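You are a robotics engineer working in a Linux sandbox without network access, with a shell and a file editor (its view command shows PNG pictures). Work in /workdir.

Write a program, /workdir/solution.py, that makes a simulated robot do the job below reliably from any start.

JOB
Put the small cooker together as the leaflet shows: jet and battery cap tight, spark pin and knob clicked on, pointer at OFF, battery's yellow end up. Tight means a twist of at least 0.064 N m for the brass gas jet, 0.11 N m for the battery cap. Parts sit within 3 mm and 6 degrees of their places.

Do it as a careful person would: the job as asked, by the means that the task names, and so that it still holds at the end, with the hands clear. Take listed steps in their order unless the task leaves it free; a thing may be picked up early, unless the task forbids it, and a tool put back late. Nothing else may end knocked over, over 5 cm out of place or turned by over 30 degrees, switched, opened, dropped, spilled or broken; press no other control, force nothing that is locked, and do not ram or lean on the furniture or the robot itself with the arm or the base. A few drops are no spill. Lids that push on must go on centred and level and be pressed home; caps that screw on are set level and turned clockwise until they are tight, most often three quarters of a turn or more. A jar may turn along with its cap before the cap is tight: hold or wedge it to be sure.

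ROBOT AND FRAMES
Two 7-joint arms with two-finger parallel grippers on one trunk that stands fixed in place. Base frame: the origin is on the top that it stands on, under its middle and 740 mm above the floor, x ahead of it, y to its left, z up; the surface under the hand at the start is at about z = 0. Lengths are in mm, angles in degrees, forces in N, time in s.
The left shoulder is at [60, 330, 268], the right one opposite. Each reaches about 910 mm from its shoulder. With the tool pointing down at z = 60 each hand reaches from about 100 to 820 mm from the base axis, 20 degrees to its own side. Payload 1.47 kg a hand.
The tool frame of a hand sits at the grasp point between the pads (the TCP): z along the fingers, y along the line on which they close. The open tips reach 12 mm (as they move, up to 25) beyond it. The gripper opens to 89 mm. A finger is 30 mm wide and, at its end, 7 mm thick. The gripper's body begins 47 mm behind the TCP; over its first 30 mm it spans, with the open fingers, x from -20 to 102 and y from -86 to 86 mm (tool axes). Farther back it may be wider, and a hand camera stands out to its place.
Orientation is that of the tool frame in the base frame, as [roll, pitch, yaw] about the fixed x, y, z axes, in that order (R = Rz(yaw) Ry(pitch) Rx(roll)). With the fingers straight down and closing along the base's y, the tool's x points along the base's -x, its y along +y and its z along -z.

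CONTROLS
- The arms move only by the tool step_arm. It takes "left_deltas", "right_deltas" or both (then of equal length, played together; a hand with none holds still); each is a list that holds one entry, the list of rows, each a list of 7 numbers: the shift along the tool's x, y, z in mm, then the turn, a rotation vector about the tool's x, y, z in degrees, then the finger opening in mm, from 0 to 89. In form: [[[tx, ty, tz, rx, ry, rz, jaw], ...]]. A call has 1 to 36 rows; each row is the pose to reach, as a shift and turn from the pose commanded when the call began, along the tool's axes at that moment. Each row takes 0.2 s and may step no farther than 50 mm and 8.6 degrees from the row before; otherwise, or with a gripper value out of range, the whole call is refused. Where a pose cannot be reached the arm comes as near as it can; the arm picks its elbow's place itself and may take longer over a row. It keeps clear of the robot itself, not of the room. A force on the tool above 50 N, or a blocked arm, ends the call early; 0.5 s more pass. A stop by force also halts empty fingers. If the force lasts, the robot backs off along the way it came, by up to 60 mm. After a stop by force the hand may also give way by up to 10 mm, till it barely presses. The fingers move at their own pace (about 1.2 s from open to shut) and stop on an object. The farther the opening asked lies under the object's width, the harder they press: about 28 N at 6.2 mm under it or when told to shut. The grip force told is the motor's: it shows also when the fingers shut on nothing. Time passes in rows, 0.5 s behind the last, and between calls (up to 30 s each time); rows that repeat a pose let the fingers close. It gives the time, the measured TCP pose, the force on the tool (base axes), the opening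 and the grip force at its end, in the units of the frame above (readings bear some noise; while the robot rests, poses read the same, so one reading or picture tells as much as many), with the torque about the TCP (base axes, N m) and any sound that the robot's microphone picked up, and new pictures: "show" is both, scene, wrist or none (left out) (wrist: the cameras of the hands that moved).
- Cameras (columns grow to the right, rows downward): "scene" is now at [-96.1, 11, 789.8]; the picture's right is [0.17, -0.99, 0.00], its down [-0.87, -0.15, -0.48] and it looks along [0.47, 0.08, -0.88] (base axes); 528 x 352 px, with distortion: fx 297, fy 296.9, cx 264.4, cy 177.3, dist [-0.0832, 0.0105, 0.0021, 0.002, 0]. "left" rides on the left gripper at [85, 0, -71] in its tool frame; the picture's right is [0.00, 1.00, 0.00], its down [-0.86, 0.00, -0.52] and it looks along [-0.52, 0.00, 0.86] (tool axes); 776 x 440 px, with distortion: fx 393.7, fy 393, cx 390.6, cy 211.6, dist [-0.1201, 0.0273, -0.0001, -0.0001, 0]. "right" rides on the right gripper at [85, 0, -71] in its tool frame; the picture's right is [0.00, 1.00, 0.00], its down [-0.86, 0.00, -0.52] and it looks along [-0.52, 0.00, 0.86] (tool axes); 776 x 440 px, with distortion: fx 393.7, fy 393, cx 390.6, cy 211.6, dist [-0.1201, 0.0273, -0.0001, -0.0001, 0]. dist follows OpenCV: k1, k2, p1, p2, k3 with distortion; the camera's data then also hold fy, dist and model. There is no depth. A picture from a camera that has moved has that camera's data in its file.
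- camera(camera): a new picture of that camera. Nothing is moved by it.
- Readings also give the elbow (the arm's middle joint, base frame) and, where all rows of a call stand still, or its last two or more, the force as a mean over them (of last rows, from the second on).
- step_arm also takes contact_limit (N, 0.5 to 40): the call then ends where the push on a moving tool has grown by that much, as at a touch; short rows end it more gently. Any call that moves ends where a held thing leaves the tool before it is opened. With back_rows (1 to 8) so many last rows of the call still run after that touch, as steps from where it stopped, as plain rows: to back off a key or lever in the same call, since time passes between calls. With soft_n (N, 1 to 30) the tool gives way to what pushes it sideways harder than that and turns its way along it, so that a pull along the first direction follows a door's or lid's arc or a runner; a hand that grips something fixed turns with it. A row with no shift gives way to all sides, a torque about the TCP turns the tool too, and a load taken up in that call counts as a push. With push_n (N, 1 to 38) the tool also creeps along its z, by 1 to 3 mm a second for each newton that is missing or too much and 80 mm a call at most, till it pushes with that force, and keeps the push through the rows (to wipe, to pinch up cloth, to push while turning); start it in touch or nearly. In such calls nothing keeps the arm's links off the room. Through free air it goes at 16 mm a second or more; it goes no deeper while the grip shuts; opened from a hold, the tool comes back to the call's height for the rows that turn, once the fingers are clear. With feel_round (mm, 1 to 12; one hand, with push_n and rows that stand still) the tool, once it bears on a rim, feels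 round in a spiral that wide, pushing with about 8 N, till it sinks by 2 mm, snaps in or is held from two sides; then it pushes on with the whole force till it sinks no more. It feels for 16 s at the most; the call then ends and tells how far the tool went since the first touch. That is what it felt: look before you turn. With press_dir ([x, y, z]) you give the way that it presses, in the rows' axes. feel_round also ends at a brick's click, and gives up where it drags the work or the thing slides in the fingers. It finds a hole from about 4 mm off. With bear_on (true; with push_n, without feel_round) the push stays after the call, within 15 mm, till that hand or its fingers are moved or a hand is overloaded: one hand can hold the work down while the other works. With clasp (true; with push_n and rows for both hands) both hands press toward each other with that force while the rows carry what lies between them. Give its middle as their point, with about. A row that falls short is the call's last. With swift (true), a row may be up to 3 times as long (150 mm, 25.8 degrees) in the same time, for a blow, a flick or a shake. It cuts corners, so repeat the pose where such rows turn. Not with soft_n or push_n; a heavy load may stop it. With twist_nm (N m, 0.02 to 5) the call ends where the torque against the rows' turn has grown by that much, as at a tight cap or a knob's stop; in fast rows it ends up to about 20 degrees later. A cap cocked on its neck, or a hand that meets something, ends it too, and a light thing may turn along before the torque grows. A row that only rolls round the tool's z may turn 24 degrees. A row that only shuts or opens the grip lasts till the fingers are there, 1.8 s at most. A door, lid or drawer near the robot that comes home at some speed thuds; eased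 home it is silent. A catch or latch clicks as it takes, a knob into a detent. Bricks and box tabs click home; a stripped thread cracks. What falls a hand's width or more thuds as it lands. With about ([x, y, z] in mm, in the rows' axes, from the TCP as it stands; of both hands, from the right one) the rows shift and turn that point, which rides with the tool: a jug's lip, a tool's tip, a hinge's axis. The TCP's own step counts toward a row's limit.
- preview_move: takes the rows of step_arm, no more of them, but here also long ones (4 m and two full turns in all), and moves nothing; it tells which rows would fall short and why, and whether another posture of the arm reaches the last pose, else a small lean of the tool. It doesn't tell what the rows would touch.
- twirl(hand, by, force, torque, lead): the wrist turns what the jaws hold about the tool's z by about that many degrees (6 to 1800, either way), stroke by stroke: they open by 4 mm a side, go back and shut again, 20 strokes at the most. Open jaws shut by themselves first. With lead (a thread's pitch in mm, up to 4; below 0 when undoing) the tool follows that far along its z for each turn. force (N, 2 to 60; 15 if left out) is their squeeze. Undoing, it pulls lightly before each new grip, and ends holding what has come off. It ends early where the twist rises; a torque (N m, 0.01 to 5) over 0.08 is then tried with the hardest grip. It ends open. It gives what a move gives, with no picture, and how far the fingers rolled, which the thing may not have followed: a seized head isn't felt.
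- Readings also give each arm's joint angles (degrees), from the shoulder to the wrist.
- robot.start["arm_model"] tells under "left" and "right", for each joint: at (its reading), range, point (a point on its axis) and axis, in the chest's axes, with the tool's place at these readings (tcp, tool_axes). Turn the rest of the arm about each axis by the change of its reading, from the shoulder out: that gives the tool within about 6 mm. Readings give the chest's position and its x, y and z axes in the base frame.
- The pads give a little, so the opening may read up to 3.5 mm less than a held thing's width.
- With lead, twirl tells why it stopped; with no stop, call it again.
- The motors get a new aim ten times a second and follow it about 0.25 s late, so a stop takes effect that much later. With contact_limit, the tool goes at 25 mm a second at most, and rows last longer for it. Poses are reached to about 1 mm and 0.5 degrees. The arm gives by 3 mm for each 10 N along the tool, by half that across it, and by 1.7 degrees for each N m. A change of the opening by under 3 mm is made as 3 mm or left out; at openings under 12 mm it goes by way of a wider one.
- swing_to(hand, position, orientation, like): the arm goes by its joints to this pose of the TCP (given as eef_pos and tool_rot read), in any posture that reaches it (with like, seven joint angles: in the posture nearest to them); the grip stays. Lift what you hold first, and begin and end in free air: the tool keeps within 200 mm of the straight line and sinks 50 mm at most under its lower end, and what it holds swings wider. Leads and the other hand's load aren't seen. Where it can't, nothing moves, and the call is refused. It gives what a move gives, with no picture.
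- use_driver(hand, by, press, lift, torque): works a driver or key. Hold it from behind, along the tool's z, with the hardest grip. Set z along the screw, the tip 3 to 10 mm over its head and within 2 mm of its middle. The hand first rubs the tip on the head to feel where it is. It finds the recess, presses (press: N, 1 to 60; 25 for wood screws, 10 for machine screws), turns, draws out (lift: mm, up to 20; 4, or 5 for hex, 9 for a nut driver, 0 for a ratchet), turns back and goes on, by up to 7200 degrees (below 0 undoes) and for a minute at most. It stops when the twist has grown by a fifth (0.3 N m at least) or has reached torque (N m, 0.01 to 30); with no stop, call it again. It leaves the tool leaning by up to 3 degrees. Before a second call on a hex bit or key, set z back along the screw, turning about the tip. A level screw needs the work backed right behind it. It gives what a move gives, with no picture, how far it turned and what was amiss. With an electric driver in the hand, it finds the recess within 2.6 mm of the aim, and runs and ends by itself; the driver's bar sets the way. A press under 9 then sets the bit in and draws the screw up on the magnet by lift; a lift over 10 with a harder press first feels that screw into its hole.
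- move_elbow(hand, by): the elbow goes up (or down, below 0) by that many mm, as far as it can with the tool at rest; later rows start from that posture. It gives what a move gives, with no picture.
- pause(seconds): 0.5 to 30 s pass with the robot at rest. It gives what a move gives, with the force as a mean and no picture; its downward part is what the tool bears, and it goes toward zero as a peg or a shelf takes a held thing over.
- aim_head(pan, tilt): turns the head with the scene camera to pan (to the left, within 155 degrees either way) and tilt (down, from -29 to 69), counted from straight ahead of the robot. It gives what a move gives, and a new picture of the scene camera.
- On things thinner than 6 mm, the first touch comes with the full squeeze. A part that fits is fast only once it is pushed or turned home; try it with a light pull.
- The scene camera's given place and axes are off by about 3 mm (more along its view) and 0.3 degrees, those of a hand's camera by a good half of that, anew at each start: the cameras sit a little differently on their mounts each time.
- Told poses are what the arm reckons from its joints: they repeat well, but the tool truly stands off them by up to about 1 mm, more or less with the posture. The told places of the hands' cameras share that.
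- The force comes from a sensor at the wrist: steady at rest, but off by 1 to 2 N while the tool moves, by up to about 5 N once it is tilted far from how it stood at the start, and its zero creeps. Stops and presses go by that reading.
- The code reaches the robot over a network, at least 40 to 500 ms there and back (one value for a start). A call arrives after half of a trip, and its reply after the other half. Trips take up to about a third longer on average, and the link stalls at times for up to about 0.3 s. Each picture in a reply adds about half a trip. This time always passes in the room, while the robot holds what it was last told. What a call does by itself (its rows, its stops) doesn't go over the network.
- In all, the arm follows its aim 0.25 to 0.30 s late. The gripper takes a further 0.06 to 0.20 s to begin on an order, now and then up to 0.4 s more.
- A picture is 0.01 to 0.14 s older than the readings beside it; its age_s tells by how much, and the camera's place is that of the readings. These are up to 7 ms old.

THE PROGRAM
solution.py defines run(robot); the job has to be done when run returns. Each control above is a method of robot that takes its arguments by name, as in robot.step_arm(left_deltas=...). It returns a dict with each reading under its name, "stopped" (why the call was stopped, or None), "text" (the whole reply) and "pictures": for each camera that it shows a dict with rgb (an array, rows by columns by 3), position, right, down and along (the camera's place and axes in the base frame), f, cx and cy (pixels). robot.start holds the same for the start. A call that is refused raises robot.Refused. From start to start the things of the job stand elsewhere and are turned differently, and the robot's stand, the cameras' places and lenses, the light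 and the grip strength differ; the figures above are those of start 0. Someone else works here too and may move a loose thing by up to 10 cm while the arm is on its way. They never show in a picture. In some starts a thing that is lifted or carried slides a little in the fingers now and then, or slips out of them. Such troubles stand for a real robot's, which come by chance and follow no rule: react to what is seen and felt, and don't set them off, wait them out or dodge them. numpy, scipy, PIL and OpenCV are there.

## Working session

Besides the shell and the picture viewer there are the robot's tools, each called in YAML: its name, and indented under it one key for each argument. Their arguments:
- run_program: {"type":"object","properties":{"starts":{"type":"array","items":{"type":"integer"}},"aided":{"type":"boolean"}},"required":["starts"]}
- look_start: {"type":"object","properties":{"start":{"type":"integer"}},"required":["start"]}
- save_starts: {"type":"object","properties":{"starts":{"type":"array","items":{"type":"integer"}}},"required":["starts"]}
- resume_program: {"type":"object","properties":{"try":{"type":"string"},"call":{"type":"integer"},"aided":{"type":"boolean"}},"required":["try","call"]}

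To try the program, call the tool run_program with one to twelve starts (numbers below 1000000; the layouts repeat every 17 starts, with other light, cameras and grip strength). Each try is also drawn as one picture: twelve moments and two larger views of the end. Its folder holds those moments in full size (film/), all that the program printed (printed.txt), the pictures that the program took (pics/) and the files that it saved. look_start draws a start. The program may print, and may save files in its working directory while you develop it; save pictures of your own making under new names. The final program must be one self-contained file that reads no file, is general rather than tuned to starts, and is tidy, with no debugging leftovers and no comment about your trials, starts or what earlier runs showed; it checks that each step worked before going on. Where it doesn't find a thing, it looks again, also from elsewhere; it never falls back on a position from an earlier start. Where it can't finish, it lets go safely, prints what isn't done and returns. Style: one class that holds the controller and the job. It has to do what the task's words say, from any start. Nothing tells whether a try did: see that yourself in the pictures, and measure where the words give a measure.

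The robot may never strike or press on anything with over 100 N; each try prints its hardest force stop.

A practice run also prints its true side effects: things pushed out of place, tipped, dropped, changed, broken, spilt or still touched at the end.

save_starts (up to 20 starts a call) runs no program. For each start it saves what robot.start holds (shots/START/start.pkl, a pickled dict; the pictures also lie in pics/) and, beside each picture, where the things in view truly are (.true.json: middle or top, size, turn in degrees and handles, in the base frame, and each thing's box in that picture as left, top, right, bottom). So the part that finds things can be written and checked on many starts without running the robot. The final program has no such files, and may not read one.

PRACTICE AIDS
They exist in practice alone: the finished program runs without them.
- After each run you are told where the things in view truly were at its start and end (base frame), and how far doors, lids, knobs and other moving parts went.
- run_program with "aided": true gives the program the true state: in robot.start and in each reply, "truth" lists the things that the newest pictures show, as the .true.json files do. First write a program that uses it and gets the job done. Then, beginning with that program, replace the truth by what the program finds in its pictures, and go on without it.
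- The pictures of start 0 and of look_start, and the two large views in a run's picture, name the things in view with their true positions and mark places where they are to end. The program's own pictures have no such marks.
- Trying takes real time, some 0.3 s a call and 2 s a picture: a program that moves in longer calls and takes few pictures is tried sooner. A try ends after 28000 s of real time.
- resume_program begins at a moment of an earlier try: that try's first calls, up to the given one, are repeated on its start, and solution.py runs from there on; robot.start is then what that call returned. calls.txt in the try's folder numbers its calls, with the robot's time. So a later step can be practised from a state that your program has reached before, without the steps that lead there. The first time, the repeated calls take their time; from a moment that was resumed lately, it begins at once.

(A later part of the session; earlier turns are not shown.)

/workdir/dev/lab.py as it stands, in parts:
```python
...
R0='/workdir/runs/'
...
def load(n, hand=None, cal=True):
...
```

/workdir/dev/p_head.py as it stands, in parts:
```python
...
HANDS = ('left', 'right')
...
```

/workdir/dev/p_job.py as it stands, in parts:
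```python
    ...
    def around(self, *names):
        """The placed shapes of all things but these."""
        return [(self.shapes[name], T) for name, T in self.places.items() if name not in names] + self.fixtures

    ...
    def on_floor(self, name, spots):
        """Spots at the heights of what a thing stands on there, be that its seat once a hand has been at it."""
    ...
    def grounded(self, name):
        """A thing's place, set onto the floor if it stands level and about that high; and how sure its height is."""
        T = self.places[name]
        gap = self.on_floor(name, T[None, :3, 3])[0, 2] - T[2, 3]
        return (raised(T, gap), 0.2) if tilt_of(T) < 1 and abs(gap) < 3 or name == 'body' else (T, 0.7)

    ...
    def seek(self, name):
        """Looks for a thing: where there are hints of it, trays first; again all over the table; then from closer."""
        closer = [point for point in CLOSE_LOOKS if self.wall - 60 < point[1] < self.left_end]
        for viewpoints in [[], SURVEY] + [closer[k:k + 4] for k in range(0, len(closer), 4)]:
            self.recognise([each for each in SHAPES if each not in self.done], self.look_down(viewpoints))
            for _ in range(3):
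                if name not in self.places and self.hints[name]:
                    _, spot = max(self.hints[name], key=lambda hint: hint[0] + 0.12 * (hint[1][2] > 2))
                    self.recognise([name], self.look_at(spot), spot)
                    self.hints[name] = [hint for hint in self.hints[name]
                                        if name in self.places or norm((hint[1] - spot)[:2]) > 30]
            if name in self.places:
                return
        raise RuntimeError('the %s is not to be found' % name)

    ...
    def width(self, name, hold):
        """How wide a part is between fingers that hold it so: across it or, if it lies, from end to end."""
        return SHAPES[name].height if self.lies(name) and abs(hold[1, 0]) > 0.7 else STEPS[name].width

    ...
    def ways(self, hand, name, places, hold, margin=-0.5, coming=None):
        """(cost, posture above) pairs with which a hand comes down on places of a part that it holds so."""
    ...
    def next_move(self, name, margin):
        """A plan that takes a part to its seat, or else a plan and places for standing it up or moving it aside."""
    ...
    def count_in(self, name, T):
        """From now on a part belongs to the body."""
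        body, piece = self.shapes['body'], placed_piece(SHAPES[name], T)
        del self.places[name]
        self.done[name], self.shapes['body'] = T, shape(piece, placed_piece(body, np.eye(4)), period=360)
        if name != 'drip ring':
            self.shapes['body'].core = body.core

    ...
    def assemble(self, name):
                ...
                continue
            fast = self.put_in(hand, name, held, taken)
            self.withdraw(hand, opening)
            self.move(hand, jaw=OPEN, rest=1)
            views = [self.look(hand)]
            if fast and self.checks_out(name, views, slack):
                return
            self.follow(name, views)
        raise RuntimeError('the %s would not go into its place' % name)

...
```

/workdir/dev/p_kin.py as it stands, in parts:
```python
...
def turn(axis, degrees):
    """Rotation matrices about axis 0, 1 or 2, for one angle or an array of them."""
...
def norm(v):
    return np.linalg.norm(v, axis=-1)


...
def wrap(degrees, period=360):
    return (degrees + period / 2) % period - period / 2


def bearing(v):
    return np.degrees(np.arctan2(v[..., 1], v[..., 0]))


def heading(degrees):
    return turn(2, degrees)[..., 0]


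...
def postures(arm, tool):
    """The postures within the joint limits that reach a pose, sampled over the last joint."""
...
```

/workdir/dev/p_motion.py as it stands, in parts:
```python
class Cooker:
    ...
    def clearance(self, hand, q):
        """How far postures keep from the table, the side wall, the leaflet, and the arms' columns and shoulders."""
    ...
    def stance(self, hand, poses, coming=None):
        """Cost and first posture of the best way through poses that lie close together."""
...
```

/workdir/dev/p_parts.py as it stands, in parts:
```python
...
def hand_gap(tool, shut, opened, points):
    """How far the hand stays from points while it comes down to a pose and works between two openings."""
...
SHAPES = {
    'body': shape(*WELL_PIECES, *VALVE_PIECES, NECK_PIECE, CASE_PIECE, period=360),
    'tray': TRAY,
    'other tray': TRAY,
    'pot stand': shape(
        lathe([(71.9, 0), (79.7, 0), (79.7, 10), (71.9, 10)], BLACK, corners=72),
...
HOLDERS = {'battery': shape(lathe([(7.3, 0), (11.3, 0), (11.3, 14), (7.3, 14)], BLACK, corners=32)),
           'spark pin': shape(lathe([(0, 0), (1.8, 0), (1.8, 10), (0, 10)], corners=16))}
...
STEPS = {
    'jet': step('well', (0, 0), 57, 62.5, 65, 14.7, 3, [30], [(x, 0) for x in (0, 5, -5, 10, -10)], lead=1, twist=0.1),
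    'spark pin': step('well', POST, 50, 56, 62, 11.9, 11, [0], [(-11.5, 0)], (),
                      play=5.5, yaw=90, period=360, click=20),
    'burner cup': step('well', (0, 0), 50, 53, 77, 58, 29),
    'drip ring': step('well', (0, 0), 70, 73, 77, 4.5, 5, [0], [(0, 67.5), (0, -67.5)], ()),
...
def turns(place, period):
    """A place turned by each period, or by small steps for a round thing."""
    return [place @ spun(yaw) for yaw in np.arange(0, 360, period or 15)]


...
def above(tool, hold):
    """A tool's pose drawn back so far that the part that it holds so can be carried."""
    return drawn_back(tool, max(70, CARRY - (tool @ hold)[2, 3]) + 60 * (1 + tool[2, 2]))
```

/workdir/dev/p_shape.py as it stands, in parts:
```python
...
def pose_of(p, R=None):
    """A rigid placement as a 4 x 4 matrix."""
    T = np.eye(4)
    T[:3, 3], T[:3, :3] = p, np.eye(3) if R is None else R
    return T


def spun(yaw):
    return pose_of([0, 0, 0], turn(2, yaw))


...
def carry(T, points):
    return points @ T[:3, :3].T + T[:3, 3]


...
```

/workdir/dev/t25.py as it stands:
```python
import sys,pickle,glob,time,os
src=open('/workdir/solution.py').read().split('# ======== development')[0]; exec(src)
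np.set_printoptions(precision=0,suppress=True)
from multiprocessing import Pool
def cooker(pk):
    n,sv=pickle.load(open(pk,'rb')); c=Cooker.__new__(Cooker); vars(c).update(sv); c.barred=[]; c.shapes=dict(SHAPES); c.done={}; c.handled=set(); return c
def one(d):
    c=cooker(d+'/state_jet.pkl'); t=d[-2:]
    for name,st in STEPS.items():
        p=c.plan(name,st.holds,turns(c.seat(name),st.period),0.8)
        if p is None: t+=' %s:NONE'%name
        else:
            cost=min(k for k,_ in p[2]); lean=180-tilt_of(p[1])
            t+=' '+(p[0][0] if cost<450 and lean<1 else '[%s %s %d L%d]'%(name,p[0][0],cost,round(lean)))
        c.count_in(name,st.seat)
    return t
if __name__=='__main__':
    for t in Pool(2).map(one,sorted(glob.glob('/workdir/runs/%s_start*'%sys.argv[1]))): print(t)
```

```bash
cd /workdir/dev; cat debug.py
```

```text
# ======== development wrapper (not part of the final program)
import pickle, time, os, traceback
np.set_printoptions(precision=1, suppress=True, linewidth=200)
TRUE_NAMES = {'body': 'small cooker body', 'jet': 'brass gas jet', 'flame ring': 'brass flame ring', 'crown': 'burner crown', 'collar': 'knob collar', 'knob': 'flame knob', 'battery': 'ignition battery', 'pot stand': 'round pot stand'}
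LOG = open('log.txt', 'w')
def log(*a): print(*a, file=LOG, flush=True)
def six(T): return np.r_[T[:3, 3], Rotation.from_matrix(T[:3, :3]).as_rotvec(degrees=True)]
class Proxy:
    def __init__(s, robot, n): s.r, s.n, s.Refused, s.start, s.truth, s.fresh = robot, n, robot.Refused, robot.start, {}, set()
    def __getattr__(s, k):
        def f(**kw):
            try: o = getattr(s.r, k)(**kw)
            except s.r.Refused as e: s.n += 1; log('   refused', s.n, k, str(e)[:90]); raise
            s.n += 1
            if s.n > 1600: raise SystemError('call cap')
            if k == 'camera': s.truth = {t['name']: t for t in o.get('truth') or []}; return o
            h = kw.get('hand') or ('left' if 'left_deltas' in kw else 'right')
            opts = {a: b for a, b in kw.items() if a not in ('left_deltas', 'right_deltas', 'hand', 'position', 'orientation', 'like')}
            s.elbow = min(getattr(s, '__dict__').get('elbow', 0), o['right_elbow'][1]); s.fold = max(s.__dict__.get('fold', 0), o[h + '_joint angles'][3])
            R = Rotation.from_euler('xyz', o[h + '_tool_rot'], degrees=True).as_matrix()
            log('   #%d t%.0f %s %s' % (s.n, o['t'], h[0], k[:5]), np.array(o[h + '_eef_pos']), 'yaw%.0f tilt%.0f' % (bearing(-R[:, 0]), np.degrees(np.arccos(min(1, -R[2, 2])))), 'F', np.array(o[h + '_force']), 'Tz%.2f w%.1f' % (o[h + '_ft_torque'][2], o[h + '_width']),
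                opts or '', 'STOP ' + o['stopped'][-70:] if o['stopped'] else '', 'HEARD %s' % o['heard'] if o.get('heard') else '', 'rolled %s' % o['fingers rolled'] if 'fingers rolled' in o else '', np.round(o[h + '_joint angles']).astype(int) if k == 'swing_to' or o[h + '_joint angles'][3] > 172 else '', 'ELBOW %.0f' % o[h + '_elbow'][1] if o[h + '_elbow'][1] < -425 else '')
            return o
        return f
class Debug(Cooker):
    meta = []; cur = ''; toppled = set()
    def true(s, name):
        t = s.robot.truth.get(TRUE_NAMES.get(name, name))
        if t:
            R = turn(2, t['yaw'] + 90 * (name == 'knob')); p = at_height(t['centre'], t['foot_top_z'][0])
            return pose_of(p + (R @ [-57.5, 0, 0] if name == 'body' else 0), R), t['tilt']
    def err(s, name, T):
        t = s.true(name)
        if not t: return ''
        if t[1] > 50: u = s.robot.truth[TRUE_NAMES.get(name, name)]; return 'LYING %s yaw %s tilt %s' % (u['centre'], u['yaw'], u['tilt'])
        c = carry(T, [0, 0, SHAPES[name].height / 2 * (name != 'body')])
        return 'err %s yaw%.1f truetilt %s' % (np.r_[(c - t[0][:3, 3])[:2], T[2, 3] - t[0][2, 3]], wrap(bearing(T[:, 0]) - bearing(t[0][:, 0]), SHAPES[name].period or 1e-9), t[1])
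    def look(s, hand):
        v = super().look(hand); v.n = s.robot.n
        s.meta.append(dict(n=v.n, hand=hand, tool=v.tool, mount=s.mounts[hand], width=s.state[hand + '_width'], cur=s.cur, truth=s.robot.truth, places=dict(s.places), done=dict(s.done)))
        pickle.dump(s.meta, open('meta.pkl', 'wb')); log('   #%d look' % v.n); return v
    def believable(s, name, rate, T, views):
        ok = super().believable(name, rate, T, views)
        log('  see', name, '%.2f' % rate, ok, T[:3, 3], 'yaw%.1f tilt%.1f' % (bearing(T[:, 0]), tilt_of(T)), s.err(name, T), [v.n for v in views]); return ok
    def settle(s, hand, goal, **o):
        name = s.cur
        if DROP and o.get('contact_limit') == 8 and name not in s.toppled and (o['step'] == 4 or np.random.rand() < 0.4):
            s.toppled = s.toppled | {name}; f = np.random.rand(); P = s.aim[hand].copy(); P[:3, 3] += f * (goal - P)[:3, 3]
            s.move(hand, P, step=10); log('  DROP', name, 'over rim %.0f' % (P[2, 3] - goal[2, 3] + (4 if o['step'] == 4 else 24)))
            s.move(hand, jaw=s.held_width + 7, rest=2); s.move(hand, raised(P, 45), step=20); s.move(hand, jaw=0, rest=1)
            return False
        return super().settle(hand, goal, **o)
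    def look_at(s, spot):
        log('  look_at', spot, {k: [round(h[0], 2) for h in v] for k, v in s.hints.items() if k not in s.places and k not in s.done}); return super().look_at(spot)
    def in_hand(s, name, held, view):
        new = super().in_hand(name, held, view); t = s.true(name); view.held = held
        s.meta[-1]['held'] = held
        log('  held', name, new[:3, 3], 'was', held[:3, 3], 'lean', six(new @ inv(held))[3:], s.err(name, view.tool @ new))
        if t:
            d = (t[0][:3, 3] + [0, 0, SHAPES[name].height / 2] - carry(view.tool @ held, [0, 0, SHAPES[name].height / 2])) @ view.tool[:3, :3]
            if norm(d) > 3 + 2 * (name == 'drip ring') or abs(t[1] - tilt_of(view.tool @ held)) > 2.5: log('  SLID', name, d, t[1]); print('slid', name, d, t[1])
        return new
    def seen_seat(s, name, views):
        T = super().seen_seat(name, views); t = s.true('body')
        log('  seat', name, T[:3, 3], 'body-based', s.seat(name)[:3, 3], 'true', (t[0] @ STEPS[name].seat)[:3, 3] if t else ''); return T
    def plan(s, name, holds, goals, margin):
        t = time.time(); p = super().plan(name, holds, goals, margin)
        log('  plan', name, 'lies' * s.lies(name), 'm', margin, 'to', goals[0][:3, 3], *([None] if p is None else (p[0], p[1][:3, 3], 'lean %.0f' % (180 - tilt_of(p[1])), 'cost %.0f' % min(c for c, _ in p[2]))), '%.1fs' % (time.time() - t)); return p
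    def right_way_up(s, name, views):
        ok = super().right_way_up(name, views)
        if not ok: log('  WAYUP', name, 'now lies' if s.lies(name) else 'now upright', s.err(name, s.places[name])); print('wayup', name, s.lies(name), s.true(name) and s.true(name)[1])
        return ok
    def hand_over(s, hand, name, held):
        log('  HANDOVER', name, hand); r = super().hand_over(hand, name, held); log('  HANDED', r[0] != hand); return r
    def take_up(s, hand, name, held):
        if TOPPLE.get(name) == 180 and name not in s.toppled:
            s.toppled = s.toppled | {name}; super().take_up(hand, name, held); form, real = UPTURNED[name], STEPS[name].holds
            s.shapes[name] = SimpleNamespace(**vars(SHAPES[name]), part=inv(form.part)); STEPS[name].holds = form.other_holds
            h2, held2 = s.hand_over(hand, name, held); STEPS[name].holds = real; s.shapes[name] = form
            s.set_down(h2, name, held2, turns(s.free_place(name), 0)); s.withdraw(h2, s.held_width + 9); s.shapes[name] = SHAPES[name]
            s.move(hand, jaw=0); log('  FLIPPED', name)
            return False
        if FALL and name not in s.toppled:
            s.toppled = s.toppled | {name}; top = above(s.aim[hand], held); s.lift(hand, 16, step=4, contact_limit=10)
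            goal, pace = top, 20
            if np.random.rand() < 0.3:
                s.move(hand, top, step=20); d = at_height(s.seat(name)[:3, 3] - top[:3, 3], 0); goal, pace = pose_of(d * min(1, 220 / norm(d))) @ top, 30
            way = (inv(s.aim[hand]) @ goal)[:3, 3]; n = int(np.ceil(norm(way) / pace)); k = np.random.randint(1, n + 1)
            rows = [[*map(float, way * min(i / n, 1)), 0, 0, 0, 0 if i < k else s.held_width + 5] for i in range(1, n + 3)]
            log('  FALL', name, 'carry' if pace == 30 else 'lift', k, n); s.call('step_arm', **{hand + '_deltas': [rows]}); s.aim[hand] = s.pose(hand)
            s.move(hand, jaw=s.held_width + 12, rest=1); s.move(hand, jaw=0, rest=1)
            return False
        if TOPPLE.get(name) and name not in s.toppled:
            s.toppled = s.toppled | {name}; log('  TOPPLE', name)
            s.lift(hand, 16, step=4); s.lift(hand, 14 + 15 * np.random.rand(), step=10); tool = s.aim[hand]
            s.move(hand, tool @ pose_of([0, 0, 0], turn(1, TOPPLE[name])), spin=8); s.move(hand, jaw=STEPS[name].width + 18, rest=3); s.move(hand, raised(s.aim[hand], 30)); s.move(hand, raised(tool, 30), rest=2)
            return False
        return super().take_up(hand, name, held)
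    def travel(s, hand, goal):
        ok = super().travel(hand, goal)
        if not ok or np.abs(s.joints(hand) - goal).max() > 20: log('  TRAVEL', ok, hand, np.round(goal), np.round(s.joints(hand)))
        return ok
    def calibrate(s, hand):
        m = s.mounts[hand]; super().calibrate(hand); log('  calibrated', hand, np.round(six(inv(m) @ s.mounts[hand]), 2).tolist(), s.err('body', s.places['body']))
    def at_home(s, name, views, slack):
        T = super().at_home(name, views, slack); P = s.seat(name) if T is None else s.places['body'] @ T
        log('  home', name, T is not None, '%.2f' % rating(SHAPES[name], P, views, s.around(name)), six(inv(s.seat(name)) @ P), s.err(name, P)); return T
    def bed_down(s, hand, name, held):
        if PERCH and name + '!' not in s.toppled: s.toppled = s.toppled | {name + '!'}; return
        return super().bed_down(hand, name, held)
    def enter(s, hand, name, held, tool, zero):
        if PERCH and name not in s.toppled:
            s.toppled = s.toppled | {name}; a = bearing(tool[:3, 3] - s.seat(name)[:3, 3]) + np.random.uniform(-50, 50) if name in ('drip ring', 'pot stand') else np.random.uniform(0, 360)
            d = heading(a) * np.random.uniform(2, 3.2); log('  PERCH', name, d)
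            s.settle(hand, pose_of(d) @ s.aim[hand]); s.lift(hand, tool[2, 3] - 3 - s.pose(hand)[2, 3], step=1.5, contact_limit=2.5); return True
        n = s.robot.n; ok = super().enter(hand, name, held, tool, zero); log('  enter', name, ok, 'foot %.1f' % (s.pose(hand) @ held)[2, 3], 'calls', s.robot.n - n); s.extra += (s.robot.n - n) * (s.robot.n - n > 4); return ok
    def grip(s, hand, name, hold, margin):
        s.tries += 1; held = super().grip(hand, name, hold, margin); log('  grip', name, held is not None)
        if held is not None: s.meta[-1]['ref'] = held
        return held
    def survey(s):
        if not s.resumed: super().survey(); log('  table', s.wall, s.left_end, s.front)
    def assemble(s, name):
        if name in s.done: return
        if name == STOP_AT: raise RuntimeError('dev stop')
        s.cur = name; s.tries = s.extra = 0; t = time.time()
        pickle.dump((s.robot.n, {k: v for k, v in vars(s).items() if k not in ('robot', 'resumed')}), open('state_%s.pkl' % name.replace(' ', ''), 'wb'))
        log('STEP', name, 'call', s.robot.n, 'real %.0f' % (time.time() - T0))
        if TOPPLE and name not in TOPPLE: s.places.pop('nothing', None); return
        try: super().assemble(name)
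        except RuntimeError as e:
            if not TOPPLE and not DROP and not FALL: raise
            print('FAILED', e); log('  FAILED', e); s.places.pop(name, None); s.done[name] = STEPS[name].seat
        if s.tries > 1 or s.extra: print(name, 'tries', s.tries, 'felt', s.extra)
T0 = time.time()
TOPPLE = eval(os.environ.get('X', 'TOPPLE_SET'))
DROP = TOPPLE.pop('drop', 0); FALL = TOPPLE.pop('fall', 0); PERCH = TOPPLE.pop('perch', 0)
def run(robot):
    if RESUME:
        n, saved = pickle.load(open(RESUME, 'rb')); c = Debug.__new__(Debug); vars(c).update(saved); c.robot = Proxy(robot, n); c.resumed = True
    else:
        c = Debug(Proxy(robot, 0)); c.resumed = False
    try: c.work()
    except Exception: log(traceback.format_exc()); print(traceback.format_exc()[-600:])
    print('done', len(c.done), 'calls', c.robot.n, 'elbow gap %.0f fold %.0f' % (c.robot.elbow - c.wall, c.robot.fold), 'real %.0f' % (time.time() - T0))
```

```bash
cd /workdir/dev; cat t41.py; echo ------; cat t31.py; ls ../shots/8; cat > t64.py <<'EOF'
from lab import *
import re
# disturbances seen in the aided logs
rows=[]
for f in sorted(glob.glob(R0+'0[2-6]*/meta.pkl')):
    run=f.split('/')[-2]
    log=open(R0+run+'/log.txt').read()
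    if any(k in log for k in ('DROP','FALL','TOPPLE','FLIPPED','PERCH')): continue
    ms=pickle.load(open(f,'rb')); last={}
    for m in ms:
        for k,t in m['truth'].items():
            c=np.array(t['centre'],float)
            if k in last:
                d=c-last[k][0]
                if norm(d[:2])>8 and abs(d[2])<1.5 and c[2]<50 and t['tilt']<5 and last[k][1]['tilt']<5: rows.append((run,m['cur'],k,last[k][0],c,norm(d[:2]),wrap(t['yaw']-last[k][1]['yaw'])))
            last[k]=(c,t)
for r in rows: print(r[0],'|',r[1],'|',r[2],r[3],r[4],'%.0f turn %.0f'%r[5:])
print(len(rows))
EOF
python3 t64.py
```

```text
import sys,pickle,glob,time,os
exec(open('/workdir/solution.py').read().split('# ======== development')[0])
from multiprocessing import Pool
def one(d):
    n,sv=pickle.load(open(d+'/state_jet.pkl','rb')); c=Cooker.__new__(Cooker); vars(c).update(sv); c.barred=[]; c.shapes=dict(SHAPES); c.done={}; t=d[-3:]
    for name,st in STEPS.items():
        c.places[name]=raised(c.seat(name),st.resting-st.seated)
        t+=' %s:%s'%(name[:6],''.join('-' if c.plan(name,st.holds,turns(c.seat(name),st.period),m) is None else 'y' for m in (0.8,0.3)))
        c.count_in(name,st.seat)
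    return t
if __name__=='__main__':
    for t in Pool(2).map(one,sorted(glob.glob('/workdir/runs/040_start*'))[:6]): print(t)
------
from t25 import *
from scipy.spatial import cKDTree
def one(d):
    c=cooker(d+'/state_jet.pkl'); t=d[-2:]; rng=np.random.default_rng(int(d.split('start')[1]))
    c.fixtures=[(s,c.grounded(n)[0]) for n,s in HOLDERS.items()]; c.hints={n:[] for n in SHAPES}
    for name,st in STEPS.items():
        if name in FALLEN:
            T0=c.places[name]; s=c.shapes[name]=FALLEN[name][0]; t+=' | '+name[-4:]
            pts=np.vstack([carry(P,e.points) for e,P in c.around(name)]); tree=cKDTree(pts)
            for k in range(3):
                for _ in range(50):
                    yaw=rng.uniform(0,360); T=pose_of(T0[:3,3]+rng.uniform(5,40)*heading(rng.uniform(0,360)),turn(2,yaw))
                    axis=carry(T@s.part,np.linspace([0,0,3],[0,0,SHAPES[name].height-3],12))
                    if tree.query(axis)[0].min()>st.width/2*(0.6 if 'cup' in name else 1) and c.on_floor(name,T[None,:3,3])[0,2]==c.on_floor(name,T0[None,:3,3])[0,2]: break
                c.places[name]=T; t0=time.time()
                p,aside=c.next_move(name,0.3)
                t+=' none' if p is None else ' %s%s'%(p[0][0],'-up' if len(aside)==len(DECK_EDGE) else '-end' if abs(p[1][1,0])>.7 else '-mv')
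        del c.places[name]; c.places[name]=0; c.count_in(name,st.seat)
    return t
if __name__=='__main__':
    for t in Pool(2).map(one,sorted(glob.glob('/workdir/runs/%s_start*'%sys.argv[1]))): print(t)
pics
start.pkl
028_start5 | jet | brass gas jet [ 302. -303.   14.] [ 365. -271.   14.] 71 turn 8
031_start5 | jet | brass gas jet [ 302. -303.   14.] [ 365. -271.   14.] 71 turn 8
032_start5 | burner cup | burner cup [124. 553.  21.] [120. 633.  21.] 80 turn 0
033_start0 | collar | knob collar [ 223. -148.    9.] [ 235. -169.    9.] 24 turn 0
033_start1 | knob | flame knob [ 196. -206.   18.] [ 255. -255.   18.] 77 turn -11
033_start3 | jet | brass gas jet [ 279. -533.   14.] [ 334. -523.   14.] 56 turn 4
033_start6 | knob | flame knob [ 283. -152.   18.] [ 321. -195.   18.] 57 turn -10
033_start6 | knob | flame knob [ 321. -195.   18.] [ 338. -214.   18.] 25 turn 2
033_start7 | crown | burner crown [253. 308.  13.] [291. 356.  13.] 61 turn -3
033_start9 | drip ring | drip ring [ 387. -126.   10.] [ 358. -123.   10.] 29 turn 0
034_start1 | jet | brass gas jet [ 245. -279.   14.] [ 292. -248.   14.] 56 turn -1
034_start10 | flame ring | brass flame ring [ 87. 200.  10.] [ 41. 174.  10.] 53 turn -3
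034_start17 | collar | knob collar [ 223. -148.    9.] [ 236. -169.    9.] 25 turn 0
034_start22 | drip ring | drip ring [ 387. -180.   10.] [ 319. -183.   10.] 68 turn -1
034_start3 | burner cup | burner cup [132. 210.  21.] [144. 133.  21.] 78 turn 0
038_start102 | flame ring | brass flame ring [222. 401.  14.] [252. 451.  14.] 58 turn -7
038_start102 | collar | knob collar [ 223. -148.    9.] [ 236. -169.    9.] 25 turn 0
038_start104 | pot stand | round pot stand [376. 393.  29.] [389. 384.  29.] 16 turn -1
038_start107 | jet | brass gas jet [ 302. -303.   14.] [ 305. -235.   14.] 68 turn 2
038_start115 | jet | brass gas jet [ 302. -538.   14.] [ 367. -518.   14.] 68 turn 12
038_start115 | jet | brass gas jet [ 367. -518.   14.] [ 392. -511.   14.] 26 turn 0
038_start118 | collar | knob collar [ 241. -243.    9.] [ 252. -259.    9.] 19 turn 0
040_start120 | burner cup | burner cup [161. 584.  21.] [211. 615.  21.] 59 turn -1
040_start120 | burner cup | burner cup [211. 615.  21.] [230. 627.  21.] 22 turn 0
040_start127 | jet | brass gas jet [ 239. -396.   14.] [ 208. -364.   14.] 45 turn -4
040_start127 | jet | brass gas jet [ 208. -364.   14.] [ 184. -338.   14.] 35 turn -2
040_start127 | pot stand | round pot stand [344. 348.  29.] [361. 361.  29.] 21 turn -1
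040_start129 | knob | flame knob [ 224. -450.   18.] [ 289. -448.   18.] 65 turn -11
040_start136 | collar | knob collar [ 223. -148.    9.] [ 291. -182.    9.] 76 turn 0
040_start139 | crown | burner crown [253. 108.  13.] [273. 167.  13.] 62 turn 2
040_start140 | flame ring | brass flame ring [255. 412.  14.] [279. 451.  14.] 46 turn 3
050_start255 | collar | knob collar [ 223. -148.    9.] [ 235. -169.    9.] 24 turn 0
050_start259 | crown | burner crown [253. 308.  13.] [251. 385.  13.] 77 turn 2
050_start260 | jet | brass gas jet [ 302. -303.   14.] [ 355. -269.   14.] 63 turn -10
050_start262 | burner cup | burner cup [155. 509.  21.] [141. 564.  21.] 57 turn 1
050_start264 | flame ring | brass flame ring [106. 497.  10.] [145. 563.  10.] 77 turn 0
052_start271 | collar | knob collar [ 241. -243.    9.] [ 253. -261.    9.] 22 turn 0
052_start288 | collar | knob collar [ 241. -243.    9.] [ 252. -260.    9.] 20 turn 0
052_start305 | collar | knob collar [ 241. -243.    9.] [ 325. -289.    9.] 96 turn 2
052_start3416 | collar | knob collar [ 241. -243.    9.] [ 252. -261.    9.] 21 turn 0
060_start323 | collar | knob collar [ 223. -148.    9.] [ 235. -170.    9.] 25 turn 0
060_start325 | drip ring | drip ring [ 408. -260.   10.] [ 348. -254.   10.] 60 turn 0
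060_start330 | jet | brass gas jet [ 296. -321.   14.] [ 311. -258.   14.] 65 turn 11
060_start332 | jet | brass gas jet [ 267. -215.   14.] [ 321. -206.   14.] 55 turn 8
060_start333 | jet | brass gas jet [ 308. -527.   14.] [ 342. -500.   14.] 43 turn 2
060_start333 | jet | brass gas jet [ 342. -500.   14.] [ 363. -483.   14.] 27 turn 0
060_start334 | drip ring | drip ring [ 412. -417.   10.] [ 396. -463.   10.] 49 turn 0
47
```

```bash
cd /workdir/dev; cat t25.py | head -20; for d in ../runs/0{40,50,52,60}_start*; do s=${d##*start}; [ -f $d/state_jet.pkl ] && echo -n "$((s%17)):${d##*/} "; done; echo; cat p_shape.py
```

```text
import sys,pickle,glob,time,os
src=open('/workdir/solution.py').read().split('# ======== development')[0]; exec(src)
np.set_printoptions(precision=0,suppress=True)
from multiprocessing import Pool
def cooker(pk):
    n,sv=pickle.load(open(pk,'rb')); c=Cooker.__new__(Cooker); vars(c).update(sv); c.barred=[]; c.shapes=dict(SHAPES); c.done={}; c.handled=set(); return c
def one(d):
    c=cooker(d+'/state_jet.pkl'); t=d[-2:]
    for name,st in STEPS.items():
        p=c.plan(name,st.holds,turns(c.seat(name),st.period),0.8)
        if p is None: t+=' %s:NONE'%name
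        else:
            cost=min(k for k,_ in p[2]); lean=180-tilt_of(p[1])
            t+=' '+(p[0][0] if cost<450 and lean<1 else '[%s %s %d L%d]'%(name,p[0][0],cost,round(lean)))
        c.count_in(name,st.seat)
    return t
if __name__=='__main__':
    for t in Pool(2).map(one,sorted(glob.glob('/workdir/runs/%s_start*'%sys.argv[1]))): print(t)
1:040_start120 8:040_start127 10:040_start129 11:040_start130 14:040_start133 0:040_start136 3:040_start139 4:040_start140 6:040_start142 7:040_start143 12:040_start148 16:040_start152 0:050_start255 1:050_start256 2:050_start257 3:050_start258 4:050_start259 5:050_start260 6:050_start261 7:050_start262 8:050_start263 9:050_start264 10:050_start265 11:050_start266 16:052_start271 16:052_start288 16:052_start305 4:052_start3404 16:052_start3416 4:052_start3421 0:060_start323 1:060_start324 2:060_start325 3:060_start326 4:060_start327 5:060_start328 6:060_start329 7:060_start330 8:060_start331 9:060_start332 10:060_start333 11:060_start334 
# ---------------------------------------------------------------- shapes

def pose_of(p, R=None):
    """A rigid placement as a 4 x 4 matrix."""
    T = np.eye(4)
    T[:3, 3], T[:3, :3] = p, np.eye(3) if R is None else R
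    return T


def spun(yaw):
    return pose_of([0, 0, 0], turn(2, yaw))


def raised(T, by):
    return pose_of([0, 0, by]) @ T


def tilt_of(T):
    return np.degrees(np.arccos(np.clip(T[2, 2], -1, 1)))


def carry(T, points):
    return points @ T[:3, :3].T + T[:3, 3]


def loft(hoops, paint, spacing=3.0, trust=1.0):
    """A closed surface through rings of points, with sample points along its edges and the trust that they earn."""
    a = np.asarray(hoops, float)
    b, d = np.roll(a, -1, 1), np.roll(a, -1, 0)
    c = np.roll(b, -1, 0)
    normal = np.cross(c - a, d - b)
    normal *= np.sign(np.sum(normal * (a - a.mean((0, 1)))))
    area = norm(normal) / 2
    normal /= 2 * area[..., None] + 1e-9
    start, run = np.stack([a, a]).reshape(-1, 3), np.stack([b - a, d - a]).reshape(-1, 3)
    sides = np.stack([np.stack([normal, np.roll(normal, 1, axis)], -2) for axis in (0, 1)]).reshape(-1, 2, 3)
    count = np.ceil(norm(run) / spacing - 1e-6).astype(int) * np.all(norm(sides) > 0.5, axis=1)
    edge = np.repeat(np.arange(len(count)), count)
    share = (np.arange(len(edge)) - np.repeat(count.cumsum() - count, count) + 0.5) / count[edge]
    faces = area > 1e-3
    return dict(quads=np.stack([a, b, c, d], -2)[faces], normals=normal[faces], areas=area[faces],
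                paints=np.full(faces.sum(), paint), points=start[edge] + run[edge] * share[:, None],
                tangents=unit(run[edge]), sides=sides[edge], lengths=norm(run[edge]) / count[edge],
                trust=np.full(len(edge), trust))


def rings(profile, at=(0, 0), corners=48, spread=(0, 0)):
    """Rings from (radius, height) pairs; spread draws their quarters apart into rounded rectangles."""
    r, z = np.array(profile, float).T[..., None, None]
    way = heading((np.arange(corners) + 0.5) * 360 / corners)
    return np.sign(way) * [*spread, 0] + [*at, 0] + r * way / np.cos(np.pi / corners) + z * [0, 0, 1]


def lathe(profile, paint=GREY, **placing):
    return loft(rings(profile, **placing), paint)


def plate(outline, thickness, paint, yaw=0, hub=None):
    """An upright plate from (x, z) pairs, all of which can be seen from its hub."""
    x, z = np.array(outline, float).T
    face = np.stack([x, 0 * x, z], -1)
    middle = 0 * face + (face.mean(0) if hub is None else [hub[0], 0, hub[1]])
    half = np.array([0, thickness / 2, 0])
    return loft(np.array([middle - half, face - half, face + half, middle + half]) @ turn(2, yaw).T, paint)


def shape(*pieces, period=0):
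    """One shape from pieces. Unless it is round, period is the turn after which it looks the same."""
    s = SimpleNamespace(**{key: np.concatenate([piece[key] for piece in pieces]) for key in pieces[0]})
    s.crease = np.sum(s.sides[:, 0] * s.sides[:, 1], axis=1) < 0.88
    s.middle = (s.points.min(0) + s.points.max(0)) / 2
    s.radius, s.height = norm(s.points - s.middle).max(), s.points[:, 2].max()
    s.period, s.step = period, np.clip(s.radius / 22, 2.5, 9)
    s.yaws = np.arange(0, period or 1, 75 * s.step / s.radius)
    s.core = shape(pieces[0]) if period and len(pieces) > 1 else s
    return s


def placed_piece(s, T):
    """A placed shape as a piece of another."""
    piece = {key: getattr(s, key) for key in ('areas', 'paints', 'lengths', 'trust')}
    piece |= {key: getattr(s, key) @ T[:3, :3].T for key in ('normals', 'tangents', 'sides')}
    return piece | {key: carry(T, getattr(s, key)) for key in ('quads', 'points')}
```

```bash
cd /workdir/dev; ls -d ../runs/03[348]_start* | tr '\n' ' '; cat > t65.py <<'EOF'
from t25 import *
from scipy.spatial import cKDTree
L={0:'060_start323',1:'060_start324',2:'060_start325',3:'060_start326',4:'060_start327',5:'060_start328',6:'060_start329',7:'060_start330',8:'060_start331',9:'060_start332',10:'060_start333',11:'060_start334',12:'040_start148',13:'038_start115',14:'040_start133',16:'052_start305'}
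def takes(c,name,margin=0.3):
    for extra,hold in STEPS[name].holds:
        for hand in (HANDS if c.places[name][1,3]>0 else HANDS[::-1]):
            for P in turns(c.places[name],SHAPES[name].period):
                if c.ways(hand,name,[P],hold,margin): return extra
def setup(k):
    c=cooker('/workdir/runs/'+L[k]+'/state_jet.pkl'); c.fixtures=[(s,c.grounded(n)[0]) for n,s in HOLDERS.items()]; c.hints={n:[] for n in SHAPES}
    return c
def samples(k,N=12):
    c=setup(k); rng=np.random.default_rng(k)
    for name,st in STEPS.items():
        if name not in HOLDERS:
            T0=c.places[name]; pts=np.vstack([carry(P,e.points) for e,P in c.around(name)]); tree=cKDTree(pts[:,:2]); own=SHAPES[name].points
            floor=c.on_floor(name,T0[None,:3,3])[0,2]; n=0
            for _ in range(300):
                T=pose_of(rng.uniform(45,100)*heading(rng.uniform(0,360)))@T0@spun(rng.uniform(-12,12)); p=T[:3,3]
                r=norm(own[:,:2]).max()
                if tree.query(p[:2])[0]<r+10 or c.on_floor(name,p[None])[0,2]!=floor: continue
                if min(norm((p-a.shoulder)[:2]) for a in c.arms.values())<75+r or p[1]-r<c.wall+30 or p[1]+r>c.left_end-20 or p[0]<0: continue
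                c.places[name]=T; yield c,name,T; n+=1
                if n==N: break
            c.places[name]=T0
        c.count_in(name,st.seat)
def one(k):
    return [(k,name,T,takes(c,name)) for c,name,T in samples(k)]
if __name__=='__main__':
    res=sum(Pool(2).map(one,list(L)),[]); pickle.dump(res,open('/tmp/t65.pkl','wb'))
    for name in STEPS:
        R=[r for r in res if r[1]==name]; bad=[r for r in R if r[3] is None]
        print(name,len(R),'none',len(bad),' '.join('%d:(%.0f,%.0f)'%(r[0],r[2][0,3],r[2][1,3]) for r in bad))
EOF
time python3 t65.py
```

```text
../runs/033_start0 ../runs/033_start1 ../runs/033_start10 ../runs/033_start11 ../runs/033_start12 ../runs/033_start2 ../runs/033_start3 ../runs/033_start4 ../runs/033_start6 ../runs/033_start7 ../runs/033_start8 ../runs/033_start9 ../runs/034_start1 ../runs/034_start10 ../runs/034_start11 ../runs/034_start13 ../runs/034_start14 ../runs/034_start15 ../runs/034_start16 ../runs/034_start17 ../runs/034_start22 ../runs/034_start3 ../runs/034_start6 ../runs/034_start8 ../runs/038_start102 ../runs/038_start104 ../runs/038_start105 ../runs/038_start106 ../runs/038_start107 ../runs/038_start108 ../runs/038_start109 ../runs/038_start111 ../runs/038_start114 ../runs/038_start115 ../runs/038_start117 ../runs/038_start118 jet 192 none 2 1:(165,-249) 8:(152,-367)
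spark pin 0 none 0 
burner cup 192 none 0 
drip ring 81 none 0 
flame ring 192 none 0 
crown 192 none 0 
collar 192 none 0 
knob 192 none 1 8:(160,-337)
battery 0 none 0 
battery cap 192 none 0 
pot stand 192 none 0 
real	0m15.383s
user	0m28.750s
sys	0m0.179s
```

```bash
cd /workdir/dev; cat > t66.py <<'EOF'
from t65 import *
np.set_printoptions(precision=1,suppress=True)
c=setup(8); name='jet'; print(c.places['jet'][:3,3],c.places['battery cap'][:3,3],c.wall)
for p,yaw in (((168,-352),72),((168,-352),68),((168,-352),76),((152,-367),90)):
    c.places[name]=pose_of([*p,4],turn(2,yaw))
    print(p,yaw,takes(c,name),c.next_move(name,0.3)[0] is not None)
    for extra,hold in STEPS[name].holds:
        out=''
        for tool in turns(c.places[name],60)@inv(hold):
            st=c.stance('right',[above(tool,hold),tool])[0]
            w=c.width(name,hold); gap=min(hand_gap(tool,w,w+9,carry(T,s.points)) for s,T in c.around(name))
            qs=[postures(c.arms['right'],t) for t in (above(tool,hold),tool)]
            cl=[c.clearance('right',q).max() if len(q) else -99 for q in qs]
            out+=' | y%4.0f gap%5.1f st%6.0f cl%4.0f%4.0f'%(bearing(-tool[:,0]),gap,min(st,99999),*cl)
        print('%4.0f'%extra,out)
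EOF
python3 t66.py
```

```text
[ 238.9 -396.3    3.4] [ 174.1 -397.3    3.6] -626.7177322458317
(168, -352) 72 None False
   0  | y 102 gap 10.5 st 17317 cl -42 -35 | y 162 gap -1.8 st 13285 cl -20  -6 | y-138 gap -1.5 st 15812 cl -34 -26 | y -78 gap 10.5 st 17317 cl -42 -35 | y -18 gap -1.8 st 22605 cl -64 -59 | y  42 gap -1.5 st 16097 cl -34 -26
  40  | y 102 gap 10.5 st 17909 cl -44 -38 | y 162 gap  0.0 st 13949 cl -25 -11 | y-138 gap -3.0 st 16540 cl -38 -30 | y -78 gap  8.8 st 16708 cl -39 -31 | y -18 gap -3.0 st 21599 cl -61 -54 | y  42 gap  1.7 st 15828 cl -30 -22
  40  | y 102 gap  8.8 st 16708 cl -39 -31 | y 162 gap -3.0 st 12686 cl -15  -1 | y-138 gap  1.7 st 15115 cl -30 -22 | y -78 gap 10.5 st 17909 cl -44 -38 | y -18 gap  0.0 st 23573 cl -67 -63 | y  42 gap -3.0 st 16540 cl -38 -30
  80  | y 102 gap 10.5 st 18472 cl -47 -41 | y 162 gap  2.0 st 14679 cl -30 -16 | y-138 gap -3.8 st 17290 cl -42 -35 | y -78 gap  3.8 st 16091 cl -36 -28 | y -18 gap -3.0 st 20586 cl -57 -50 | y  42 gap  4.7 st 15125 cl -26 -17
  80  | y 102 gap  3.8 st 16091 cl -36 -28 | y 162 gap -3.0 st  6810 cl -10   4 | y-138 gap  4.7 st 14449 cl -26 -17 | y -78 gap 10.5 st 18472 cl -47 -41 | y -18 gap  2.0 st 24464 cl -69 -67 | y  42 gap -3.8 st 17290 cl -42 -35
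 240  | y 102 gap 10.4 st 14243 cl -14 -27 | y 162 gap -1.3 st   702 cl  21   7 | y-138 gap  0.2 st 12744 cl  -1 -16 | y -78 gap  6.3 st 19551 cl -56 -41 | y -18 gap -0.1 st 99999 cl -65 -99 | y  42 gap  0.0 st 19486 cl -60 -35
 440  | y 102 gap 11.2 st  8559 cl  21 -16 | y 162 gap -2.5 st   236 cl  64  23 | y-138 gap  2.0 st  6153 cl  37  -3 | y -78 gap  6.7 st 19124 cl -46 -48 | y -18 gap  2.9 st 99999 cl -95 -99 | y  42 gap -2.0 st 21179 cl -64 -47
(168, -352) 68 440 True
   0  | y  98 gap 10.5 st 17710 cl -44 -37 | y 158 gap -1.8 st 13282 cl -20  -6 | y-142 gap -1.8 st 15323 cl -31 -23 | y -82 gap 10.5 st 17710 cl -44 -37 | y -22 gap -1.8 st 21878 cl -62 -55 | y  38 gap -1.8 st 16011 cl -31 -23
  40  | y  98 gap 10.5 st 18224 cl -46 -40 | y 158 gap  0.6 st 13940 cl -25 -11 | y-142 gap -3.0 st 16059 cl -35 -28 | y -82 gap  8.9 st 17162 cl -41 -34 | y -22 gap -3.1 st 21010 cl -59 -51 | y  38 gap  0.6 st 15523 cl -27 -19
  40  | y  98 gap  8.9 st 17162 cl -41 -34 | y 158 gap -3.1 st 12689 cl -15  -1 | y-142 gap  0.6 st 14627 cl -27 -19 | y -82 gap 10.5 st 18224 cl -46 -40 | y -22 gap  0.6 st 22678 cl -64 -59 | y  38 gap -3.0 st 16741 cl -35 -28
  80  | y  98 gap 10.5 st 18694 cl -48 -42 | y 158 gap  3.1 st 14658 cl -29 -16 | y-142 gap -3.3 st 16825 cl -39 -32 | y -82 gap  4.2 st 16591 cl -38 -31 | y -22 gap -3.3 st 20108 cl -56 -47 | y  38 gap  3.3 st 14790 cl -23 -14
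  80  | y  98 gap  4.2 st 16592 cl -38 -31 | y 158 gap -3.3 st  6812 cl -10   4 | y-142 gap  3.3 st 13971 cl -23 -14 | y -82 gap 10.5 st 18694 cl -48 -42 | y -22 gap  3.1 st 23368 cl -66 -62 | y  38 gap -3.3 st 17031 cl -39 -32
 240  | y  98 gap 10.1 st 14770 cl -19 -30 | y 158 gap -0.8 st   703 cl  20   7 | y-142 gap  0.0 st  6960 cl   3 -13 | y -82 gap  6.5 st 19374 cl -54 -42 | y -22 gap  0.0 st 99999 cl -59 -99 | y  38 gap -0.7 st 19270 cl -60 -33
 440  | y  98 gap 10.4 st  8880 cl  16 -20 | y 158 gap -2.5 st   239 cl  64  23 | y-142 gap  2.7 st   543 cl  42   1 | y -82 gap  7.1 st 18420 cl -40 -47 | y -22 gap  3.0 st 99999 cl -93 -99 | y  38 gap -2.3 st 21669 cl -68 -45
(168, -352) 76 None False
   0  | y 106 gap 10.5 st 16883 cl -40 -32 | y 166 gap -1.8 st 13290 cl -20  -6 | y-134 gap -0.8 st 16300 cl -37 -29 | y -74 gap 10.5 st 16883 cl -40 -32 | y -14 gap -1.8 st 23031 cl -65 -61 | y  46 gap -0.8 st 16300 cl -37 -29
  40  | y 106 gap 10.5 st 17536 cl -43 -36 | y 166 gap -0.6 st 13957 cl -25 -11 | y-134 gap -3.0 st 17003 cl -40 -33 | y -74 gap  8.4 st 16229 cl -36 -29 | y -14 gap -2.3 st 21936 cl -62 -56 | y  46 gap  2.4 st 15610 cl -33 -25
  40  | y 106 gap  8.4 st 16230 cl -36 -29 | y 166 gap -2.3 st 12698 cl -15  -1 | y-134 gap  2.4 st 15610 cl -33 -25 | y -74 gap 10.5 st 17536 cl -43 -36 | y -14 gap -0.6 st 24119 cl -68 -66 | y  46 gap -3.0 st 17003 cl -40 -33
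  80  | y 106 gap 10.2 st 18176 cl -46 -39 | y 166 gap  1.5 st 14692 cl -30 -16 | y-134 gap -3.8 st 17715 cl -44 -37 | y -74 gap  3.4 st 15581 cl -33 -25 | y -14 gap -2.3 st 20851 cl -58 -51 | y  46 gap  6.6 st 15280 cl -29 -21
  80  | y 106 gap  3.4 st 15582 cl -33 -25 | y 166 gap -2.3 st  6818 cl -10   4 | y-134 gap  6.6 st 14943 cl -29 -21 | y -74 gap 10.2 st 18176 cl -46 -39 | y -14 gap  1.5 st 25172 cl -71 -70 | y  46 gap -3.8 st 17715 cl -44 -37
 240  | y 106 gap 10.6 st 13741 cl -10 -24 | y 166 gap -1.3 st   702 cl  21   7 | y-134 gap  0.4 st 13162 cl  -5 -20 | y -74 gap  5.9 st 19638 cl -58 -40 | y -14 gap -0.0 st 99999 cl -70 -99 | y  46 gap  1.0 st 19613 cl -59 -38
 440  | y 106 gap 11.2 st  6928 cl  27 -12 | y 166 gap -2.1 st   238 cl  64  24 | y-134 gap  1.5 st  6346 cl  33  -7 | y -74 gap  6.8 st 19820 cl -51 -48 | y -14 gap  2.6 st 99999 cl -99 -99 | y  46 gap -1.5 st 20614 cl -58 -48
(152, -367) 90 None False
   0  | y 120 gap -1.1 st 15461 cl -32 -23 | y 180 gap -4.2 st 15326 cl -31 -17 | y-120 gap -4.2 st 20787 cl -56 -52 | y -60 gap -1.1 st 16743 cl -40 -25 | y  -0 gap -4.2 st 20437 cl -56 -48 | y  60 gap -4.2 st 20787 cl -56 -52
  40  | y 120 gap -2.8 st 16263 cl -36 -28 | y 180 gap -3.0 st 16011 cl -35 -22 | y-120 gap -4.2 st 21037 cl -57 -53 | y -60 gap  0.5 st 16260 cl -36 -25 | y  -0 gap -4.6 st 20161 cl -56 -47 | y  60 gap -3.9 st 20440 cl -55 -50
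  40  | y 120 gap  0.5 st 14705 cl -27 -18 | y 180 gap -4.6 st 14458 cl -26 -12 | y-120 gap -3.9 st 20440 cl -55 -50 | y -60 gap -2.8 st 17549 cl -45 -28 | y  -0 gap -3.0 st 20573 cl -57 -49 | y  60 gap -4.2 st 21037 cl -57 -53
  80  | y 120 gap -4.7 st 17135 cl -40 -33 | y 180 gap -3.5 st 16960 cl -39 -26 | y-120 gap -5.3 st 21181 cl -57 -54 | y -60 gap -3.0 st 15983 cl -36 -25 | y  -0 gap -6.0 st 19773 cl -54 -45 | y  60 gap -3.0 st 20010 cl -53 -48
  80  | y 120 gap -3.0 st 14006 cl -23 -13 | y 180 gap -6.0 st 13857 cl -22  -8 | y-120 gap -3.0 st 20010 cl -53 -48 | y -60 gap -4.7 st 18455 cl -49 -33 | y  -0 gap -3.5 st 20573 cl -57 -49 | y  60 gap -5.3 st 21181 cl -57 -54
 240  | y 120 gap -2.8 st  6976 cl   4 -12 | y 180 gap -4.0 st  8405 cl   8  -5 | y-120 gap -2.9 st 18214 cl -38 -48 | y -60 gap -0.2 st 99999 cl -65 -99 | y  -0 gap -4.6 st 99999 cl -66 -99 | y  60 gap -4.6 st 20580 cl -53 -54
 440  | y 120 gap -0.4 st   740 cl  43   2 | y 180 gap -5.2 st   488 cl  50  11 | y-120 gap -2.4 st 14934 cl  -6 -40 | y -60 gap -0.6 st 99999 cl -90 -99 | y  -0 gap -4.1 st 99999 cl -87 -99 | y  60 gap -5.1 st 17899 cl -28 -53
```

```bash
cd /workdir/runs; for f in $(grep -l "  FALL \|  DROP " */log.txt); do echo -n "${f%/log.txt}: "; grep -c "  FALL \|  DROP " $f | tr '\n' ' '; grep -m1 -o "  FALL\|  DROP" $f | tr '\n' ' '; grep "FAILED" $f | sed 's/  FAILED//; s/would not go into its place/nogo/; s/is not to be found/lost/' | tr '\n' ';'; echo; done
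```

```text
046_start129: 11   DROP  the flame ring lost; the crown lost;
046_start133: 11   DROP  the spark pin lost;
046_start139: 11   DROP  the spark pin nogo; the burner cup lost; the flame ring lost; the crown lost;
046_start143: 10   DROP  the spark pin nogo; the knob lost; the battery lost; the battery cap lost;
046_start148: 11   DROP  the spark pin lost;
046_start152: 9   DROP  the spark pin lost; the burner cup lost; the flame ring lost; the crown lost;
047_start204: 11   FALL 
047_start206: 11   FALL  the burner cup lost; the flame ring lost; the crown nogo;
047_start210: 11   FALL  the spark pin lost; the burner cup lost; the drip ring lost; the flame ring lost; the crown lost; the battery lost;
047_start212: 11   FALL  the burner cup lost; the flame ring nogo; the crown lost;
047_start214: 11   FALL 
047_start216: 11   FALL  the burner cup lost; the flame ring nogo; the crown lost;
047_start218: 11   FALL  the burner cup lost; the flame ring lost; the crown lost;
057_start108: 3   DROP 
057_start129: 3   DROP 
057_start133: 3   DROP 
057_start139: 3   DROP  the burner cup nogo;
057_start148: 3   DROP 
057_start306: 3   DROP 
057_start307: 3   DROP 
057_start308: 3   DROP 
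057_start309: 3   DROP  the burner cup lost;
057_start311: 3   DROP 
057_start312: 3   DROP 
057_start314: 3   DROP 
```

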